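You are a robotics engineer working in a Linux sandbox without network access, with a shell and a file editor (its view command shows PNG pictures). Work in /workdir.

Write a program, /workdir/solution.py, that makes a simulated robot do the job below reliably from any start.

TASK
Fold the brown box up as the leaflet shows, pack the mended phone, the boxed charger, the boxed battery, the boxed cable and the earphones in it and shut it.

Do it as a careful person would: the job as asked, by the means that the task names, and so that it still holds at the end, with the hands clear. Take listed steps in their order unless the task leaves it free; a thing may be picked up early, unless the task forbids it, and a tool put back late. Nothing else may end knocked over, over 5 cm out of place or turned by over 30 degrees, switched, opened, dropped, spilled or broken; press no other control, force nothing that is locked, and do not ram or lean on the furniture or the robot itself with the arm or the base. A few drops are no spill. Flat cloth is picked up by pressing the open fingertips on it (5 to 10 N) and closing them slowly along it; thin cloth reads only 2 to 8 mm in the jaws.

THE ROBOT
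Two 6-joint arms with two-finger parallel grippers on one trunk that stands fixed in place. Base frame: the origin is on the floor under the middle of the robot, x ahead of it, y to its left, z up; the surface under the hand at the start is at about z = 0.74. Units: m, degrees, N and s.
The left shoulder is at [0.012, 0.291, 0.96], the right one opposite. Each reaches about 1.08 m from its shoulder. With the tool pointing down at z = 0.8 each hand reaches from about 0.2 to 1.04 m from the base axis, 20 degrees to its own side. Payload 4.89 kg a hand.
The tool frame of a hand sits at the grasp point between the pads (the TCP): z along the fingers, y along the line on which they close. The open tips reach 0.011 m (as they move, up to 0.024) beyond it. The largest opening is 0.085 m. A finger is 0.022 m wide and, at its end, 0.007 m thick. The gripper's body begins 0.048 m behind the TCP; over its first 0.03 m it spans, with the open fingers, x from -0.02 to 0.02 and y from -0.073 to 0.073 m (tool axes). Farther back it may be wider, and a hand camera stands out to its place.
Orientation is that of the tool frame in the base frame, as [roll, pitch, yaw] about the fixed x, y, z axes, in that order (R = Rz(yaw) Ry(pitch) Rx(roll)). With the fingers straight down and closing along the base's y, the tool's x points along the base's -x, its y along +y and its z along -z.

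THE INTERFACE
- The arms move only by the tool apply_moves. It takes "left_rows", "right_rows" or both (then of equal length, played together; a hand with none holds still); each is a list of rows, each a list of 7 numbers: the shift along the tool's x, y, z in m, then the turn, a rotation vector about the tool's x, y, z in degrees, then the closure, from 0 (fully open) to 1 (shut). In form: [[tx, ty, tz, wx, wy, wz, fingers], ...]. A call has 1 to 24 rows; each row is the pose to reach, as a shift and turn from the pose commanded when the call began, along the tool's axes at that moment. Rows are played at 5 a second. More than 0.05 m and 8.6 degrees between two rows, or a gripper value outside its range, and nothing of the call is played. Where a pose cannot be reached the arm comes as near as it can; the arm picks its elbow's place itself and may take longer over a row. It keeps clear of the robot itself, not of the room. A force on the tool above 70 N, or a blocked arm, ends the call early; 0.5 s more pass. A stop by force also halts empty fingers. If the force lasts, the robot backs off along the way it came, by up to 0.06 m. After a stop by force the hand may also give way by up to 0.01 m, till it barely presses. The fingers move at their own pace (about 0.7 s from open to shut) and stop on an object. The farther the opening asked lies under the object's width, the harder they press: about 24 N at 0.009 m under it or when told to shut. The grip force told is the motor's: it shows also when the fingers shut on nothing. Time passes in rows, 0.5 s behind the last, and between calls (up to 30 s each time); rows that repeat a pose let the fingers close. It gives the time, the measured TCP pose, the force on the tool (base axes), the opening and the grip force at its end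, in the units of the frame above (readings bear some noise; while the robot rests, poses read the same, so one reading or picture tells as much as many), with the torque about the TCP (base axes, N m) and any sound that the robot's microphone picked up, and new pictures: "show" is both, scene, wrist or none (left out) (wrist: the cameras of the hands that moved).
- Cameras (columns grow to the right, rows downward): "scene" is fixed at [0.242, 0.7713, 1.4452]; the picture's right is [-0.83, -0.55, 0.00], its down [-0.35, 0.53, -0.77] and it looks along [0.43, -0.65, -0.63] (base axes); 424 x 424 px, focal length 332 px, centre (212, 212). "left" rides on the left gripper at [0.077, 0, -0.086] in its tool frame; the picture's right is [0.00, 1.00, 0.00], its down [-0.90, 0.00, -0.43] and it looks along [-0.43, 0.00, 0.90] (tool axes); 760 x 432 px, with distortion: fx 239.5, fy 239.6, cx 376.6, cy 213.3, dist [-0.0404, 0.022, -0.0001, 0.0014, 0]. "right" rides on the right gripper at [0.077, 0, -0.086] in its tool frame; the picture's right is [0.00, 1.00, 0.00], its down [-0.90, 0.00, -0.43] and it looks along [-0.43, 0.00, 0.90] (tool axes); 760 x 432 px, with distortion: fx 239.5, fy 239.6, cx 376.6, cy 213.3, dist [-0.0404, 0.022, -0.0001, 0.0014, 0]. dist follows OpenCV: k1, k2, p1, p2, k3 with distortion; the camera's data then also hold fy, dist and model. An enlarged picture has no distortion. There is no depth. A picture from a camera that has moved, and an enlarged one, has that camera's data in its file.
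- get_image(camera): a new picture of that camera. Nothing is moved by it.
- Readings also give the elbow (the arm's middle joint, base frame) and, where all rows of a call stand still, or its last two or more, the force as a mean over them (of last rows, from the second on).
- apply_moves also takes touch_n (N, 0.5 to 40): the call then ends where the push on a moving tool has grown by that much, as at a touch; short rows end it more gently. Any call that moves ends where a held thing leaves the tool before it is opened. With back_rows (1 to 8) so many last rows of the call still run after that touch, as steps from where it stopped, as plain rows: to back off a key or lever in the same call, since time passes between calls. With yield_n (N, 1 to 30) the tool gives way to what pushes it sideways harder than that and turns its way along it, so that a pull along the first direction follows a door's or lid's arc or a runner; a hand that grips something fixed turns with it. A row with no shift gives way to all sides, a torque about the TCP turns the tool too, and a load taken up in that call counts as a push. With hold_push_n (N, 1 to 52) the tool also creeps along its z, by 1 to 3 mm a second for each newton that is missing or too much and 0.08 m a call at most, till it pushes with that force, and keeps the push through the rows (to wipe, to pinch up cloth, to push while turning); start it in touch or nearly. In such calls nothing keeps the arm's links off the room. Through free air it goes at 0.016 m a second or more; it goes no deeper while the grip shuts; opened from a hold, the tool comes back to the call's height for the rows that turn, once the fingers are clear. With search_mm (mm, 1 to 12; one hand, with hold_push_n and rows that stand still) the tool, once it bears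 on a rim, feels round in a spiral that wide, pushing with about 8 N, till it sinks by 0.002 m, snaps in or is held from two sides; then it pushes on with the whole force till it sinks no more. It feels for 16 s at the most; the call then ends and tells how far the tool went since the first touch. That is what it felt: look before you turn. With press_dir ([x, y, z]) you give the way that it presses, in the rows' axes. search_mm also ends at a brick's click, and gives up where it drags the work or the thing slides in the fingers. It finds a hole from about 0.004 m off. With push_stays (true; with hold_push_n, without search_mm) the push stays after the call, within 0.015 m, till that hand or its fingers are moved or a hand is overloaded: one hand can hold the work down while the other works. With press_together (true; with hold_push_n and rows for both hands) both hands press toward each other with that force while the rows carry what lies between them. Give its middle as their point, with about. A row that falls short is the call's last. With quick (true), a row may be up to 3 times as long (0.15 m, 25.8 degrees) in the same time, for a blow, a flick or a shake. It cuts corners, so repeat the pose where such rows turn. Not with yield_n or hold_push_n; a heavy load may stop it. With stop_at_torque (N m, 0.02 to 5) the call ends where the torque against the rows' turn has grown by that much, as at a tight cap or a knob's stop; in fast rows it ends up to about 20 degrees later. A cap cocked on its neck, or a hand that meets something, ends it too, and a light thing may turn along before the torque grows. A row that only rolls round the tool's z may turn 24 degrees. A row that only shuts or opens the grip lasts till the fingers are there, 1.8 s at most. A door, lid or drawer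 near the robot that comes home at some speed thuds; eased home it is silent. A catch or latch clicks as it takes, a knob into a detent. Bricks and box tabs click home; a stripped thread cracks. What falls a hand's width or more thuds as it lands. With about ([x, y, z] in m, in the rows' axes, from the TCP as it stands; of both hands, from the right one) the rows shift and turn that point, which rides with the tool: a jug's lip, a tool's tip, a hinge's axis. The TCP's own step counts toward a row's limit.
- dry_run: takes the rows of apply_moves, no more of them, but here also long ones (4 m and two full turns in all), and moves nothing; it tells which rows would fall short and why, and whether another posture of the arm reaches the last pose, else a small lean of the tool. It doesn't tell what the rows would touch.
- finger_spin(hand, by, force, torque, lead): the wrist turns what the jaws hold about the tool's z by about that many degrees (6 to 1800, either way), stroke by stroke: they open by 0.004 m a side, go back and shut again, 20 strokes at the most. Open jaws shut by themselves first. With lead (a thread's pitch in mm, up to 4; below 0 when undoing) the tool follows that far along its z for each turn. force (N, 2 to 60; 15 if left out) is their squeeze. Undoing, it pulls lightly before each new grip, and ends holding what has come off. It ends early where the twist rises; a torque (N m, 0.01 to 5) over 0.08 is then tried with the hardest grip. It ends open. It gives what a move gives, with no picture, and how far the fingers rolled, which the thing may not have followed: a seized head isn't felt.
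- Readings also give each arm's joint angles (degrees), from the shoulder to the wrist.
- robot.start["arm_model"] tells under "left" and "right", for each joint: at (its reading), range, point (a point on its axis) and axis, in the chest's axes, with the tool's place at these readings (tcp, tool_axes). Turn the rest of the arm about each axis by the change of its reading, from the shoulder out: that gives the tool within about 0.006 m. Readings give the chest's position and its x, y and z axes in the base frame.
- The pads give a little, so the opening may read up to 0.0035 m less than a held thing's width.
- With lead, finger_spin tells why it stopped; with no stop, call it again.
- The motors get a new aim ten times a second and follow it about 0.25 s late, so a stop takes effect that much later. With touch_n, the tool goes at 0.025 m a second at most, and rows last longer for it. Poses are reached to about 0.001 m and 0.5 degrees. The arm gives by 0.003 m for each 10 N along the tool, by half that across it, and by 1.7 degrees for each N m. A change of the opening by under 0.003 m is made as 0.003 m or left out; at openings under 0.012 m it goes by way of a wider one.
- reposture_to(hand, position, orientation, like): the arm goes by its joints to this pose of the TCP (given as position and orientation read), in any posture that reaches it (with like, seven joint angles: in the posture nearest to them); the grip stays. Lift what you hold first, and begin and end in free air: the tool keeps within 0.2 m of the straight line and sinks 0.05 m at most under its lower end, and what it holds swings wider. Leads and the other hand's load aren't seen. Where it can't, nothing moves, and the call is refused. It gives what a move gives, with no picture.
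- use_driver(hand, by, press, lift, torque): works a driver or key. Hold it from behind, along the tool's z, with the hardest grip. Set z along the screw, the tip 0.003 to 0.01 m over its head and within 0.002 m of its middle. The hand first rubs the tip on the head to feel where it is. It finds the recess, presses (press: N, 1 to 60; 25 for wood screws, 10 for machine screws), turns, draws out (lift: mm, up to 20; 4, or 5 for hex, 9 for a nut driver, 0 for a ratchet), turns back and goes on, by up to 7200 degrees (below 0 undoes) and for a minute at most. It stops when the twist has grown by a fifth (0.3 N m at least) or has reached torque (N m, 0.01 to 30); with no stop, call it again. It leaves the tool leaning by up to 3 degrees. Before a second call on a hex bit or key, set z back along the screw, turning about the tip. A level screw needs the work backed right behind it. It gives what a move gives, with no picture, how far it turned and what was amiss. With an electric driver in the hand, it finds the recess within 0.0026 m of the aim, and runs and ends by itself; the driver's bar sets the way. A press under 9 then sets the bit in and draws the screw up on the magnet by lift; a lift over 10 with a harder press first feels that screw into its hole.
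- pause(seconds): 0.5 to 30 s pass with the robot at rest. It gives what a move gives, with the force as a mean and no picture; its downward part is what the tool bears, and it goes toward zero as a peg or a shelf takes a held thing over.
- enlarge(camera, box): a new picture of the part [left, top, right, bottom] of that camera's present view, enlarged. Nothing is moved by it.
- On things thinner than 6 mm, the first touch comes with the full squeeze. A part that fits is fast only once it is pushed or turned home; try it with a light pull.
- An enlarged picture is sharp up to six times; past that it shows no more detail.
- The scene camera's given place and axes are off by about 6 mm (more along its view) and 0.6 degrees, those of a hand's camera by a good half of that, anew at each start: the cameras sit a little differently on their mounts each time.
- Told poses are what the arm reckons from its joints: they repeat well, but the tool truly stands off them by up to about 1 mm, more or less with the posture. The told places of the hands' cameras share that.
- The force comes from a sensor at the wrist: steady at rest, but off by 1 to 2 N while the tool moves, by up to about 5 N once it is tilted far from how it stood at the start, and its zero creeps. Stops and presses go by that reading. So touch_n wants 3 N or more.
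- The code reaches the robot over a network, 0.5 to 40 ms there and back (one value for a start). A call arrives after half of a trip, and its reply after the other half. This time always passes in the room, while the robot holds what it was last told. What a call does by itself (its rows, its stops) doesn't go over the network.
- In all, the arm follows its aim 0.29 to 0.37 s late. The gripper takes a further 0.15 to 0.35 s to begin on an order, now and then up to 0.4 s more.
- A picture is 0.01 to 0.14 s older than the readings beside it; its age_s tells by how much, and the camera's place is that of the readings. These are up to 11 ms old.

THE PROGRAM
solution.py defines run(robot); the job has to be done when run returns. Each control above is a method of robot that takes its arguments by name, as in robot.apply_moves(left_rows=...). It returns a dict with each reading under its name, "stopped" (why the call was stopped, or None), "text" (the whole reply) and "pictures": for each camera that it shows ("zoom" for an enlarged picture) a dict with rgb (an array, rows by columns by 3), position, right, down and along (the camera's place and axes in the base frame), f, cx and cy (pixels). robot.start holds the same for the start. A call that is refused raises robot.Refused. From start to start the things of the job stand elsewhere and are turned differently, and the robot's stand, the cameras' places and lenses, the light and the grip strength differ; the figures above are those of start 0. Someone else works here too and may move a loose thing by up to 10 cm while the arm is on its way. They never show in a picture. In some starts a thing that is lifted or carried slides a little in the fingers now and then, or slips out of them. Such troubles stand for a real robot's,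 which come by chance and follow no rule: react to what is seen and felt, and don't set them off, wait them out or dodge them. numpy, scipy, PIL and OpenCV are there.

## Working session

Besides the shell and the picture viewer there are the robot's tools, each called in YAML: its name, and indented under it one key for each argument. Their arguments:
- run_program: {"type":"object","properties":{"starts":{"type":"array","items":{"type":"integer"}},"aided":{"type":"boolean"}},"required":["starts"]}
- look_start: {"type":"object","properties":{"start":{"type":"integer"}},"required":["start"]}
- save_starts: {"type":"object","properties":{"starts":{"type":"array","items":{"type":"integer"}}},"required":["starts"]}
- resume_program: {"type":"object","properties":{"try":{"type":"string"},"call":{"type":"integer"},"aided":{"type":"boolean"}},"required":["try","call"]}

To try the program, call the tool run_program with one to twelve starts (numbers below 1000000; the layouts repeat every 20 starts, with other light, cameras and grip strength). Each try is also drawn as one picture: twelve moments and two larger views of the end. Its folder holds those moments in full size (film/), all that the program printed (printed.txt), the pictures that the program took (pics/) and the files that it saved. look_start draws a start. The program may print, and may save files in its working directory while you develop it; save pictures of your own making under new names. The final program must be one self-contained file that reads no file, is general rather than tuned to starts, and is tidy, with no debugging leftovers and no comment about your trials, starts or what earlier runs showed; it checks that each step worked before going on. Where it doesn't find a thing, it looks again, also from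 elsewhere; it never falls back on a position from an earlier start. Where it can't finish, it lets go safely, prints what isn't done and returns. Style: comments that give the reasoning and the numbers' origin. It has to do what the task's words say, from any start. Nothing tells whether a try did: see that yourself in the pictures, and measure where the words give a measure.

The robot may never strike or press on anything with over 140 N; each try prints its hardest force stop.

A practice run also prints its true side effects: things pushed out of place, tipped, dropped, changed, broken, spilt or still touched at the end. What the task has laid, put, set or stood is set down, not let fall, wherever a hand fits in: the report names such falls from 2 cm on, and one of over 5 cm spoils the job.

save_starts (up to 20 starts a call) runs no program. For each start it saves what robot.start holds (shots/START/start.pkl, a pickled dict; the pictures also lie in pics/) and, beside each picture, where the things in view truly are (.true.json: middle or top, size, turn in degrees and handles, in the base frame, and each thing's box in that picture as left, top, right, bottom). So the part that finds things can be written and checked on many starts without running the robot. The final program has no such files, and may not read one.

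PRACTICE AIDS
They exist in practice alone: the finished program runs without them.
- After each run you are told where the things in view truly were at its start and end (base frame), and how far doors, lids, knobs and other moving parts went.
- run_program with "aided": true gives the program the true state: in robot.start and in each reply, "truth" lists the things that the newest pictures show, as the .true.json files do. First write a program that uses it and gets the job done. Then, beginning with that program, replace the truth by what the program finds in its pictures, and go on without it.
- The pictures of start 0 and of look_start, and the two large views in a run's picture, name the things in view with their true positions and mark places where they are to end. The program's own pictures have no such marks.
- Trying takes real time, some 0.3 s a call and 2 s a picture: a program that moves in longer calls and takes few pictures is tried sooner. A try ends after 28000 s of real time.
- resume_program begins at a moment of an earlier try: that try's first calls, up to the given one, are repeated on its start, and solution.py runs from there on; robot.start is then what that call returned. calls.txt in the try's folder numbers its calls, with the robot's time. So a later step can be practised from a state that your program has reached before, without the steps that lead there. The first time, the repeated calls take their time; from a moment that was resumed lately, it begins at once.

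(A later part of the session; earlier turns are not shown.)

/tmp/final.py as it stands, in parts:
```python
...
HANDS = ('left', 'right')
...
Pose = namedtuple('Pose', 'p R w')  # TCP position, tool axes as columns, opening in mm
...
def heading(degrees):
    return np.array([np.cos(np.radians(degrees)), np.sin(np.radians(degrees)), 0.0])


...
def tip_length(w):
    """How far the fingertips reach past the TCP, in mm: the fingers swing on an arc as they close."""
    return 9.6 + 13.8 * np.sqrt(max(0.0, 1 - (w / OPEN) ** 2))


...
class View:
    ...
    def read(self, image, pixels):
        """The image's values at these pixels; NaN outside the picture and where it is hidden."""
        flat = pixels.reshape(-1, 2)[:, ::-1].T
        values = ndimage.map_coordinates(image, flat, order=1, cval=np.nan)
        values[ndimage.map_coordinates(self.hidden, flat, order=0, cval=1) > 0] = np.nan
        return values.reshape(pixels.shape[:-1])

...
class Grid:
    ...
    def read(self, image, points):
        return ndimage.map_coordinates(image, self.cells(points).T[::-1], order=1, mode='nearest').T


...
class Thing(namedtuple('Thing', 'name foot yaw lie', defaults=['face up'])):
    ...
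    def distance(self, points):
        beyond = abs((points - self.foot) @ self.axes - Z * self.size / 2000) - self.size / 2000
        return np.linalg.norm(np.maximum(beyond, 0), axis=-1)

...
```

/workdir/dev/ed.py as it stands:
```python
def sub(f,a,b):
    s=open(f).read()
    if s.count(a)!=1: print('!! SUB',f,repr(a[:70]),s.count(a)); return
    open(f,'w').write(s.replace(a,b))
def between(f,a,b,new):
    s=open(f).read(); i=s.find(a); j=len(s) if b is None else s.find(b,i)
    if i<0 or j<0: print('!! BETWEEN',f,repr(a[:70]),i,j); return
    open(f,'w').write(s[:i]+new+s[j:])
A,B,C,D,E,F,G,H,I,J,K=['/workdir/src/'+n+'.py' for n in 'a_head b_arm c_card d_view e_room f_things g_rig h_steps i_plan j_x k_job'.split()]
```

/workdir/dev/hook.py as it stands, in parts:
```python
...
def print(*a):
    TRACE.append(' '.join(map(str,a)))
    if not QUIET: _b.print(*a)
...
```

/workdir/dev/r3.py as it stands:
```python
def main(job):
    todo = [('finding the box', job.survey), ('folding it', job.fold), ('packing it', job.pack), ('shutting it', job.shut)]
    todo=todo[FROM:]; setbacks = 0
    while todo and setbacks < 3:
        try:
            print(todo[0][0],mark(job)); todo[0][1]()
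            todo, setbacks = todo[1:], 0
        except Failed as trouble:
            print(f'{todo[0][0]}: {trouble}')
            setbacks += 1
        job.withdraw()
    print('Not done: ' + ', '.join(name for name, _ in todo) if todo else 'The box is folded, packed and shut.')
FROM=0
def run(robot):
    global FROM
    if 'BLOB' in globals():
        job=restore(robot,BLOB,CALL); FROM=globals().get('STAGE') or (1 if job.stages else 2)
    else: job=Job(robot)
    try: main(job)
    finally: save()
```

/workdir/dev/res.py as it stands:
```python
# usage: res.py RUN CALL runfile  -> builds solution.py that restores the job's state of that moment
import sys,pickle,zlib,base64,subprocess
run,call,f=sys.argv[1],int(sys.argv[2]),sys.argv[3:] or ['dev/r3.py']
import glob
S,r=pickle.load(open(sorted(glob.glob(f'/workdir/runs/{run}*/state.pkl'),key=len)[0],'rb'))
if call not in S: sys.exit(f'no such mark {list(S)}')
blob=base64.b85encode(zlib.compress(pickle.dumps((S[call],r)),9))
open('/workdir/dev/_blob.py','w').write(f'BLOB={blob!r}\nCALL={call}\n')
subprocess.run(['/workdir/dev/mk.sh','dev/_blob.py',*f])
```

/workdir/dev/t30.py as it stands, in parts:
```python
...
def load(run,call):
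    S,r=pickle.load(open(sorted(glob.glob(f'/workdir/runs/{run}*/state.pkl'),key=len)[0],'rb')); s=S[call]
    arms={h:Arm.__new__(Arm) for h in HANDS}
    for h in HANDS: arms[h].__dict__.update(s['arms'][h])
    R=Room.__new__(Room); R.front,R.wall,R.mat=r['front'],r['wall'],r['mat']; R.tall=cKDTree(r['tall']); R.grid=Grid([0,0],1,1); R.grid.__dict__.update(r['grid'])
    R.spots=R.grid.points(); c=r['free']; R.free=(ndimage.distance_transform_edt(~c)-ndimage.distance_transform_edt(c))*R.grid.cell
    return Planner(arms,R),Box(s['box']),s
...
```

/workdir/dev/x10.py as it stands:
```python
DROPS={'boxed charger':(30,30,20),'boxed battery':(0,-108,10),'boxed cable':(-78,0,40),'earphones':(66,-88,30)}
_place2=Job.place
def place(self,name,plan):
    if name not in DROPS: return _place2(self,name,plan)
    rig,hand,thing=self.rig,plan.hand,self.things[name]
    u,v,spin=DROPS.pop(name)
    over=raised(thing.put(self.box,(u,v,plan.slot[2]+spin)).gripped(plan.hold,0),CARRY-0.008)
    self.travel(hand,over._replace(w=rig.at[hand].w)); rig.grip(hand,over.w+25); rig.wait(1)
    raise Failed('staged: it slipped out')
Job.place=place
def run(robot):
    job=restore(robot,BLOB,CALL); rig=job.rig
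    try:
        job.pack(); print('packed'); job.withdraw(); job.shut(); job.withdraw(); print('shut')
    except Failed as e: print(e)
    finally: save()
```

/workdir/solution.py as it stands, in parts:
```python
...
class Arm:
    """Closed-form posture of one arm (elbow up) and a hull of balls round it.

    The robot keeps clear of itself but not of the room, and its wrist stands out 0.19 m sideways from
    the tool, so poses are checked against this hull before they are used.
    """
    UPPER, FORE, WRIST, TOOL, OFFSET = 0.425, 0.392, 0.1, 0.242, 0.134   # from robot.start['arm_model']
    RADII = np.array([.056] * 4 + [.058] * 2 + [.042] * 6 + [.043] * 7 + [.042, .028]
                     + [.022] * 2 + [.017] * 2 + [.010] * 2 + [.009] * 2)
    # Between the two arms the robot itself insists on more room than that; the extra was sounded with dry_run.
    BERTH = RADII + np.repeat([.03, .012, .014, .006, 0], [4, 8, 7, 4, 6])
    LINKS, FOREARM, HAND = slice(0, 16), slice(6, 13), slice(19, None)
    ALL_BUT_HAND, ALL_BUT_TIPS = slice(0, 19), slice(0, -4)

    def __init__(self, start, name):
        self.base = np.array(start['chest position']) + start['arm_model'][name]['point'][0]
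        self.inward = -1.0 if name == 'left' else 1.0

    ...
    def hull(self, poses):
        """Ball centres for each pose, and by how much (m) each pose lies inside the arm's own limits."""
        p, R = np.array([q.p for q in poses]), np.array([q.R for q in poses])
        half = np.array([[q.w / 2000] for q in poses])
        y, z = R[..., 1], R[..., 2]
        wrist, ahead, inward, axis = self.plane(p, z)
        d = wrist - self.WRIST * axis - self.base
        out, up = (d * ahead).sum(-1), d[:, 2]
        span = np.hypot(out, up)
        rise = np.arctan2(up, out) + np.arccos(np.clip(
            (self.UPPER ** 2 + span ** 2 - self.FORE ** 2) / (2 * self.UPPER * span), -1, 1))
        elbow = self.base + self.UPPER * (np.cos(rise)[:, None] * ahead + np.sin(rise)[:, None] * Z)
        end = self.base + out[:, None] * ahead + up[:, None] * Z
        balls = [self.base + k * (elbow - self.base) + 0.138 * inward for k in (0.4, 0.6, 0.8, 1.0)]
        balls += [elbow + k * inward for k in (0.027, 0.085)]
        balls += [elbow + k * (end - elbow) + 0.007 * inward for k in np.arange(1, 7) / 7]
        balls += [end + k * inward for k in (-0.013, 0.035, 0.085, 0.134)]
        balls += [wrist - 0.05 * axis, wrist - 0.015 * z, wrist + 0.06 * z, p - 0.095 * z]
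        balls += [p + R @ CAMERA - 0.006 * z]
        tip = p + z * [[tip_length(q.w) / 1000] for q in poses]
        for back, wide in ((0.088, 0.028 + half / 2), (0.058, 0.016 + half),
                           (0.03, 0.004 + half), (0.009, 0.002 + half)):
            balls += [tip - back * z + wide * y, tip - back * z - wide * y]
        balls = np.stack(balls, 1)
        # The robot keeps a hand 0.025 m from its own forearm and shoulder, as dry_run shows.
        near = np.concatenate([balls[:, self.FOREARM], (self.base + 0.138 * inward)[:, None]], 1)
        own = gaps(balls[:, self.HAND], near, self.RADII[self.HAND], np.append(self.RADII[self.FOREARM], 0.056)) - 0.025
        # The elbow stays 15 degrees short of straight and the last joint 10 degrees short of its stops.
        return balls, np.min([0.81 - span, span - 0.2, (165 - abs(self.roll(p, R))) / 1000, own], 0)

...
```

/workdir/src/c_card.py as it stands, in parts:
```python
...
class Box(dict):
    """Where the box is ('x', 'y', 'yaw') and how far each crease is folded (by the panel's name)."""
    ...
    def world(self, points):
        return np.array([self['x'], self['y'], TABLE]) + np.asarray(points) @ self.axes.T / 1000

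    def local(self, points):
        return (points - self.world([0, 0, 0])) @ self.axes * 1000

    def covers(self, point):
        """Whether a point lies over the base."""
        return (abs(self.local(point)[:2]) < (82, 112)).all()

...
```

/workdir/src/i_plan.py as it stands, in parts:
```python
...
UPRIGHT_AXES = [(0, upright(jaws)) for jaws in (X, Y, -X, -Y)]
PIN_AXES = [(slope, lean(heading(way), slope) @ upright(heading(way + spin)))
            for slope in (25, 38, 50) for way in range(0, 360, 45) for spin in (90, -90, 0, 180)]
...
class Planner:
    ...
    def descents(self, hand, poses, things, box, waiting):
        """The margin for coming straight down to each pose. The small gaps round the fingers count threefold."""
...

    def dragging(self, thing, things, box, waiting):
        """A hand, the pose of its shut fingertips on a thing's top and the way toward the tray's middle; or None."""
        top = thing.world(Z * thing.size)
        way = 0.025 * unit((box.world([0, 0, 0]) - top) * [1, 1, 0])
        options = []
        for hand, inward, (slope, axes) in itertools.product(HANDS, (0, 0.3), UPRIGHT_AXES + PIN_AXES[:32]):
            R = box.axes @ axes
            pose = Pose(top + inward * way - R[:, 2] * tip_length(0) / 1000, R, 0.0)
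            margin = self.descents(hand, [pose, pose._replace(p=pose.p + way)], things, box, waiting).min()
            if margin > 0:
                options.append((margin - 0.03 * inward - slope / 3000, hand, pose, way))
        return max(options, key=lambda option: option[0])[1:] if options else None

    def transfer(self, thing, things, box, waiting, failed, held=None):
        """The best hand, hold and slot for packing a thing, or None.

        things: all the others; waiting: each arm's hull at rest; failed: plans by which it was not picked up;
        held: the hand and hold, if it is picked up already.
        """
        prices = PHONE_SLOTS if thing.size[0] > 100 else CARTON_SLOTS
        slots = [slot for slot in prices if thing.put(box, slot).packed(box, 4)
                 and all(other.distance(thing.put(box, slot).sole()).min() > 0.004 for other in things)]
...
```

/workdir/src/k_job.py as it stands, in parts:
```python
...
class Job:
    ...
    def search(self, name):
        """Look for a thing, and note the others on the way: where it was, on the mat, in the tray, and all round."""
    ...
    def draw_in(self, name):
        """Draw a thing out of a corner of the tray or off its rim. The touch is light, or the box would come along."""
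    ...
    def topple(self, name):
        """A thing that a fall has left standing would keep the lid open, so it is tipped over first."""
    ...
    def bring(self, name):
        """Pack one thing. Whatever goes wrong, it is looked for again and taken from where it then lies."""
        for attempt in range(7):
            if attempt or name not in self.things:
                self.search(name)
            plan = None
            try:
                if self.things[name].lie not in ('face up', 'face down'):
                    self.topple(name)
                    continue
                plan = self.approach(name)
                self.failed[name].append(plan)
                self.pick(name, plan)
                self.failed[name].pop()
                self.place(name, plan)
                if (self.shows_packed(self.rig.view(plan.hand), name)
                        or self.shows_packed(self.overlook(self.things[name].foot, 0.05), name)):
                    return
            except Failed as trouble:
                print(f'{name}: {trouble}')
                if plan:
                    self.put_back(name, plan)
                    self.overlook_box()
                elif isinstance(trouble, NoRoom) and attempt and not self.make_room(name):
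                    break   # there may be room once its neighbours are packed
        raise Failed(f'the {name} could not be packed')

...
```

resume_program:
  try: "096_start65"
  call: 279
  aided: true

```text
start 65: the program ran to its end; ended at 1760 s after 417 calls; force stops 0; side effects: earphones was let fall 3 cm into its place; picture: runs/100_start65/film.png
truly, at the start (base frame, m): brown box middle [0.616, -0.017, 0.741], turned -66.0 degrees; mended phone middle [0.558, -0.322, 0.754], turned -109.0 degrees; brown box inside top [0.618, -0.016, 0.743], turned -66.0 degrees; boxed charger middle [0.651, -0.331, 0.758], turned -116.0 degrees; boxed battery middle [0.613, -0.429, 0.754], turned -107.0 degrees; boxed cable middle [0.735, -0.364, 0.755], turned -110.0 degrees; earphones middle [0.696, -0.462, 0.755], turned -118.0 degrees; brown box front wall middle [0.521, -0.059, 0.741], turned to -0.0 degrees (shut 90.0, open 0.0); brown box wall top middle [0.497, -0.07, 0.741], turned to -0.0 degrees (shut 90.0, open 0.0); brown box inner wall middle [0.474, -0.08, 0.741], turned to -0.0 degrees (shut 90.0, open 0.0); brown box left front ear middle [0.465, 0.062, 0.741], turned to -0.0 degrees (shut 90.0, open 0.0); brown box left side middle [0.562, 0.106, 0.741], turned to 0.0 degrees (shut 90.0, open 0.0); brown box right front ear middle [0.573, -0.183, 0.741], turned to -0.0 degrees (shut 90.0, open 0.0); brown box right side middle [0.671, -0.14, 0.741], turned to 0.0 degrees (shut 90.0, open 0.0); brown box back wall middle [0.712, 0.025, 0.741], turned to -0.0 degrees (shut 90.0, open 0.0); brown box left back ear middle [0.657, 0.147, 0.741], turned to 0.0 degrees (shut 90.0, open 0.0)
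truly, at the end (base frame, m): brown box middle [0.622, -0.021, 0.741], turned -65.0 degrees; mended phone middle [0.646, 0.034, 0.751], turned -64.0 degrees; brown box inside top [0.624, -0.02, 0.743], turned -65.0 degrees; boxed charger middle [0.608, -0.028, 0.755], turned -63.0 degrees; boxed battery middle [0.633, -0.089, 0.751], turned 116.0 degrees; boxed cable middle [0.567, -0.046, 0.786], turned -36.0 degrees; earphones middle [0.708, -0.057, 0.765], turned 25.0 degrees; brown box wall top middle [0.551, -0.054, 0.786], turned to 93.3 degrees (shut 90.0, open 0.0); brown box inner wall middle [0.555, -0.053, 0.764], turned to 85.8 degrees (shut 90.0, open 0.0); brown box front wall middle [0.548, -0.056, 0.764], turned to 89.4 degrees (shut 90.0, open 0.0); brown box right side middle [0.67, -0.121, 0.764], turned to 90.1 degrees (shut 90.0, open 0.0); brown box left side middle [0.575, 0.08, 0.764], turned to 89.8 degrees (shut 90.0, open 0.0); brown box lid middle [0.763, 0.046, 0.837], turned to 14.2 degrees (shut 90.0, open 0.0); brown box lid flap middle [0.785, 0.056, 0.908], turned to 99.8 degrees (shut 90.0, open 0.0); brown box back wall middle [0.711, 0.021, 0.757], turned to 43.3 degrees (shut 90.0, open 0.0); brown box left back ear middle [0.658, 0.091, 0.764], turned to 86.0 degrees (shut 90.0, open 0.0)
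truly, parts that move: brown box front wall turns from 90 (shut) to 0 (open) degrees: -0 at the start, -0 to 89.4 on the way, 89.4 at the end; brown box wall top turns from 90 (shut) to 0 (open) degrees: -0 at the start, -0 to 93.3 on the way, 93.3 at the end; brown box inner wall turns from 90 (shut) to 0 (open) degrees: -0 at the start, -0 to 85.9 on the way, 85.8 at the end; brown box left front ear turns from 90 (shut) to 0 (open) degrees: -0 at the start, -0 to 89.6 on the way, 89.6 at the end; brown box left side turns from 90 (shut) to 0 (open) degrees: 0 at the start, 0 to 89.9 on the way, 89.8 at the end; brown box right front ear turns from 90 (shut) to 0 (open) degrees: -0 at the start, -0 to 89.6 on the way, 89.6 at the end; brown box right side turns from 90 (shut) to 0 (open) degrees: 0 at the start, 0 to 90.1 on the way, 90.1 at the end; brown box back wall turns from 90 (shut) to 0 (open) degrees: -0 at the start, -0 to 45.5 on the way, 43.3 at the end
not in the box: boxed cable, earphones
```

```bash
cd /workdir && cut -c1-130 runs/100_start65/trace.txt | grep -v "^   spot\|^   w " | sed -n 12,60p; python3 - <<'EOF'
import pickle,numpy as np
exec(open('/workdir/dev/core.py').read())
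import re
S,R=pickle.load(open('runs/100_start65/state.pkl','rb')); C=pickle.load(open('runs/100_start65/calls.pkl','rb')); box=Box(S[max(S)]['box']); n=0
for i,(call,t,goal,o,r,meas,text) in enumerate(C):
    if o.get('hold_push_n')==4 and n<10:
        n+=1; h=list(goal)[0]; m=Pose(*meas[h]); F=np.array(eval(re.search(h+r'_ft_force: (\[.*\])',text).group(1)))@box.axes
        print(call,t,h,'tip',box.local(m.p+m.R[:,2]*tip_length(m.w)/1000).round(0),'lean',round(np.degrees(np.arccos(-m.R[2,2]))),'F',F.round(1),r)
EOF
```

```text
919 #376 boxed cable right (1, 1, 0, 4) 20 t0 (-18, 65, 270) score 29
boxed cable: staged: it slipped out
940 #388 search boxed cable
   found cable on end [ 0.565 -0.066  0.743] 81 true [0.552, -0.057, 0.797] -24 tilt 3 age 0
   topple
boxed cable: no hand has room for it
1079 #440 search boxed cable
   found cable on end [ 0.567 -0.053  0.743] 166 true [0.564, -0.046, 0.787] -36 tilt 54 age 0
   topple
boxed cable: no hand has room for it
1112 #452 search boxed cable
   found cable face down [ 0.573 -0.037  0.743] 142 true [0.567, -0.046, 0.787] -36 tilt 44 age 0
boxed cable: no hand has room for it
no hand has room for it
1132 #460 earphones right (1, 1, 24, np.int64(9)) 20 t0 (-18, 65, 270) score 23
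earphones: staged: it slipped out
1153 #472 search earphones
   found earphones on end [ 0.709 -0.057  0.743] 88 true [0.708, -0.057, 0.765] 25 tilt 90 age 0
   topple
1174 #480 search earphones
   found earphones on end [ 0.709 -0.057  0.743] 87 true [0.708, -0.057, 0.765] 25 tilt 90 age 0
   topple
1203 #491 search earphones
   found earphones on end [ 0.709 -0.057  0.743] 88 true [0.708, -0.057, 0.765] 25 tilt 90 age 0
   topple
1233 #501 search earphones
   found earphones on end [ 0.709 -0.057  0.743] 87 true [0.708, -0.057, 0.765] 25 tilt 90 age 0
   topple
1260 #511 search earphones
   found earphones on end [ 0.709 -0.058  0.743] 88 true [0.708, -0.057, 0.765] 25 tilt 90 age 0
   topple
1288 #522 search earphones
   found earphones on end [ 0.709 -0.058  0.743] 87 true [0.708, -0.057, 0.765] 25 tilt 90 age 0
   topple
the earphones could not be packed
boxed cable: no hand has room for it
1331 #538 search boxed cable
   found cable face down [ 0.573 -0.038  0.743] 143 true [0.567, -0.046, 0.787] -36 tilt 45 age 0
boxed cable: no hand has room for it
no hand has room for it
   topple
1359 #547 search earphones
   found earphones on end [ 0.709 -0.058  0.743] 88 true [0.708, -0.057, 0.765] 25 tilt 90 age 0
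   topple
1388 #558 search earphones
   found earphones on end [ 0.709 -0.058  0.743] 87 true [0.708, -0.057, 0.765] 25 tilt 90 age 0
   topple
1417 #570 search earphones
   found earphones on end [ 0.709 -0.057  0.743] 88 true [0.708, -0.057, 0.765] 25 tilt 90 age 0
438 1075.0 left tip [-71. -14.  67.] lean 0 F [-1.8  1.1  4.1] None
439 1077.4 left tip [-46. -10.  60.] lean 0 F [-1.3  0.2 -0.6] None
450 1107.8 left tip [-61.  -4.  66.] lean 0 F [0.4 0.5 2.8] None
451 1110.3 left tip [-37.  -2.  51.] lean 0 F [-1.5  0.1 -0.2] None
```

```bash
cd /workdir && python3 - <<'EOF'
exec(open('dev/ed.py').read())
between(I,'''    def dragging(self''','''    def transfer(self, thing''','''    def dragging(self, thing, things, box, waiting):
        """A hand, the pose of its shut fingertips on a thing's top and the way to more room in the tray; or None."""
        def room(way):
            u, v, _ = box.local(thing.foot + way)
            return min(u + 73, 80 - u, 110 - abs(v), *(1000 * other.distance(thing.foot + way) for other in things))

        way = max((0.03 * heading(degrees) for degrees in range(0, 360, 20)), key=room)
        options = []
        for hand, ahead, (slope, axes) in itertools.product(HANDS, (0, 0.3), UPRIGHT_AXES + PIN_AXES[:32]):
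            R = box.axes @ axes
            pose = Pose(thing.world(Z * thing.size) + ahead * way - R[:, 2] * tip_length(0) / 1000, R, 0.0)
            margin = self.descents(hand, [pose, pose._replace(p=pose.p + way)], [], box, waiting).min()
            if margin > 0:
                options.append((margin - 0.03 * ahead - slope / 3000, hand, pose, way))
        return max(options, key=lambda option: option[0])[1:] if options else None

''')
sub(K,'''                    self.topple(name)
                    continue
''','''                    # In the tray a wall may be in the way of its fall, so there the two means take turns.
                    (self.draw_in if attempt % 2 == 0 and self.box.covers(self.things[name].foot) else self.topple)(name)
                    continue
''')
sub(K,'''                    (self.draw_in if attempt % 2 == 0 and self.box.covers(self.things[name].foot) else self.topple)(name)
                    continue
''','''                    if attempt % 2 == 0 and self.box.covers(self.things[name].foot):
                        self.draw_in(name)
                    else:
                        self.topple(name)
                    continue
''')
EOF
awk 'length>120{print FILENAME": "FNR}' src/*.py; python3 dev/res.py 096_start65 279 dev/x10.py
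```

```text
(no output)
```

resume_program:
  try: "096_start65"
  call: 279
  aided: true

```text
start 65: the program ran to its end; ended at 1308 s after 266 calls; force stops 0; side effects: none; picture: runs/101_start65/film.png
truly, at the start (base frame, m): brown box middle [0.616, -0.017, 0.741], turned -66.0 degrees; mended phone middle [0.558, -0.322, 0.754], turned -109.0 degrees; brown box inside top [0.618, -0.016, 0.743], turned -66.0 degrees; boxed charger middle [0.651, -0.331, 0.758], turned -116.0 degrees; boxed battery middle [0.613, -0.429, 0.754], turned -107.0 degrees; boxed cable middle [0.735, -0.364, 0.755], turned -110.0 degrees; earphones middle [0.696, -0.462, 0.755], turned -118.0 degrees; brown box front wall middle [0.521, -0.059, 0.741], turned to -0.0 degrees (shut 90.0, open 0.0); brown box wall top middle [0.497, -0.07, 0.741], turned to -0.0 degrees (shut 90.0, open 0.0); brown box inner wall middle [0.474, -0.08, 0.741], turned to -0.0 degrees (shut 90.0, open 0.0); brown box left front ear middle [0.465, 0.062, 0.741], turned to -0.0 degrees (shut 90.0, open 0.0); brown box left side middle [0.562, 0.106, 0.741], turned to 0.0 degrees (shut 90.0, open 0.0); brown box right front ear middle [0.573, -0.183, 0.741], turned to -0.0 degrees (shut 90.0, open 0.0); brown box right side middle [0.671, -0.14, 0.741], turned to 0.0 degrees (shut 90.0, open 0.0); brown box back wall middle [0.712, 0.025, 0.741], turned to -0.0 degrees (shut 90.0, open 0.0); brown box left back ear middle [0.657, 0.147, 0.741], turned to 0.0 degrees (shut 90.0, open 0.0)
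truly, at the end (base frame, m): brown box middle [0.598, -0.038, 0.741], turned -71.0 degrees; small black mat middle [0.636, -0.384, 0.743], turned -112.0 degrees; brown box right side middle [0.634, -0.144, 0.764], turned to 89.7 degrees (shut 90.0, open 0.0); brown box wall top middle [0.523, -0.064, 0.786], turned to 93.2 degrees (shut 90.0, open 0.0); brown box front wall middle [0.52, -0.065, 0.764], turned to 89.4 degrees (shut 90.0, open 0.0); brown box inner wall middle [0.527, -0.062, 0.764], turned to 85.8 degrees (shut 90.0, open 0.0); brown box lid flap middle [0.533, -0.06, 0.766], turned to 99.6 degrees (shut 90.0, open 0.0); brown box left side middle [0.562, 0.067, 0.764], turned to 89.8 degrees (shut 90.0, open 0.0); brown box left lid wing middle [0.565, 0.064, 0.768], turned to 87.6 degrees (shut 90.0, open 0.0); brown box lid middle [0.602, -0.037, 0.785], turned to 90.3 degrees (shut 90.0, open 0.0); white plug middle [0.627, 0.619, 0.751], turned -90.0 degrees; white lead middle [0.533, 0.665, 0.749]
truly, parts that move: brown box front wall turns from 90 (shut) to 0 (open) degrees: -0 at the start, -0 to 89.4 on the way, 89.4 at the end; brown box wall top turns from 90 (shut) to 0 (open) degrees: -0 at the start, -0 to 93.3 on the way, 93.2 at the end; brown box inner wall turns from 90 (shut) to 0 (open) degrees: -0 at the start, -0 to 85.9 on the way, 85.8 at the end; brown box left front ear turns from 90 (shut) to 0 (open) degrees: -0 at the start, -0 to 89.6 on the way, 89.6 at the end; brown box left side turns from 90 (shut) to 0 (open) degrees: 0 at the start, 0 to 89.9 on the way, 89.8 at the end; brown box right front ear turns from 90 (shut) to 0 (open) degrees: -0 at the start, -0 to 89.6 on the way, 89.6 at the end; brown box right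 side turns from 90 (shut) to 0 (open) degrees: 0 at the start, 0 to 89.8 on the way, 89.7 at the end; brown box back wall turns from 90 (shut) to 0 (open) degrees: -0 at the start, -0 to 90.5 on the way, 90.5 at the end
shut
```

```bash
cd /workdir && cut -c1-130 runs/101_start65/trace.txt | grep -v "^   spot\|^   w \|search" | sed -n 10,50p
```

```text
923 #379 boxed cable right (1, 1, 0, 4) 20 t0 (-18, -65, 270) score 28
boxed cable: staged: it slipped out
   found cable on its side [ 0.559 -0.052  0.743] 333 true [0.552, -0.056, 0.797] -24 tilt 3 age 0
   topple
boxed cable: no hand has room for it
   found cable on its side [ 0.588 -0.071  0.743] 297 true [0.587, -0.071, 0.762] -64 tilt 90 age 0
   found cable on its side [ 0.607 -0.089  0.743] 476 true [0.607, -0.089, 0.762] -63 tilt 90 age 0
   topple
   found cable on its side [ 0.587 -0.098  0.743] 116 true [0.589, -0.098, 0.764] -66 tilt 53 age 0
   found cable on its side [ 0.604 -0.109  0.743] 294 true [0.604, -0.11, 0.762] -66 tilt 90 age 0
   topple
   found cable on its side [ 0.58  -0.119  0.743] 108 true [0.579, -0.119, 0.762] -72 tilt 90 age 0
the boxed cable could not be packed
1134 #462 earphones right (1, 1, 24, np.int64(9)) 20 t0 (42, -44, 270) score 13
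earphones: staged: it slipped out
   found earphones on end [ 0.682 -0.085  0.743] 73 true [0.681, -0.085, 0.765] 20 tilt 90 age 0
   topple
earphones: no hand has room for it
   found earphones face down [ 0.649 -0.077  0.743] 166 true [0.649, -0.077, 0.752] 166 tilt 180 age 0
1199 #491 earphones right (1, -1, 0, np.int64(9)) 12 t0 (42, -44, 90) score 14
packed
1235   after l err=[-2.3, -0.3],0.3 bw=43/44 l=14/14 lbe=94/86 lw=75/59 rw=61/58
1275   after l err=[-1.3, -0.6],0.0 bw=90/90 l=62/62 f=92/100 lw=87/88 rw=17/96
1304   after l err=[-2.8, -0.1],-0.0 bw=90/90 l=89/90 f=92/100 lw=90/88 rw=89/96
shut
```

```bash
cd /workdir && python3 - <<'EOF'
exec(open('dev/ed.py').read())
sub(B,"# Between the two arms the robot itself insists on more room than that; the extra was sounded with dry_run.","# Between the two arms the robot's own collision check, which dry_run reports on, asks for this much more room.")
sub(B,"# The robot keeps a hand 0.025 m from its own forearm and shoulder, as dry_run shows.","# The robot's collision check keeps a hand 0.025 m from its own forearm and shoulder.")
EOF
cp -r src src_bak_1620; cat src/[a-z]_*.py > solution.py; python3 -m py_compile solution.py; wc solution.py; awk 'length>120{print FNR}' solution.py
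grep -n -i "trial\|earlier run\|\bstart [0-9]\|debug\|truth\|open(\|pickle\|TODO\|\bruns\b" solution.py | cut -c1-150; grep -n "print(" solution.py | cut -c1-130
python3 - <<'EOF'
import ast,re
src=open('/workdir/solution.py').read(); t=ast.parse(src)
names=[n.name for n in ast.walk(t) if isinstance(n,(ast.FunctionDef,ast.ClassDef))]+[x.id for n in t.body if isinstance(n,ast.Assign) for tg in n.targets for x in ast.walk(tg) if isinstance(x,ast.Name)]
print('unused:',[n for n in set(names) if len(re.findall(r'\b'+n+r'\b',src))<2])
for f in ast.walk(t):
    if isinstance(f,ast.FunctionDef):
        st={x.id for x in ast.walk(f) if isinstance(x,ast.Name) and isinstance(x.ctx,ast.Store)}; ld={x.id for x in ast.walk(f) if isinstance(x,ast.Name) and isinstance(x.ctx,ast.Load)}
        if st-ld-{'_'}: print(f.name,st-ld-{'_'})
EOF
```

```text
  2531  17225 135314 solution.py
701:# log(brightness), which runs from shade to full light.
2131:    def make(self, todo, later):
2134:        while todo:
2135:            plans = [(self.planner.plan(step, self.box, self.pinned, self.failed[step.name]), step) for step in todo]
2141:                self.relocate(todo, later)
2159:                todo.remove(step)
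2520:    todo = [('finding the box', job.survey), ('folding it', job.fold),
2523:    while todo and setbacks < 3:
2525:            todo[0][1]()
2526:            todo, setbacks = todo[1:], 0
2528:            print(f'{todo[0][0]}: {trouble}')
2531:    print('Not done: ' + ', '.join(name for name, _ in todo) if todo else 'The box is folded, packed and shut.')
2147:                print(f'{step.name}: {trouble}')
2425:                print(f'{name}: {trouble}')
2457:                    print(trouble)
2507:                print(f'lid: {trouble}')
2515:                print(trouble)
2528:            print(f'{todo[0][0]}: {trouble}')
2531:    print('Not done: ' + ', '.join(name for name, _ in todo) if todo else 'The box is folded, packed and shut.')
unused: ['run']
```

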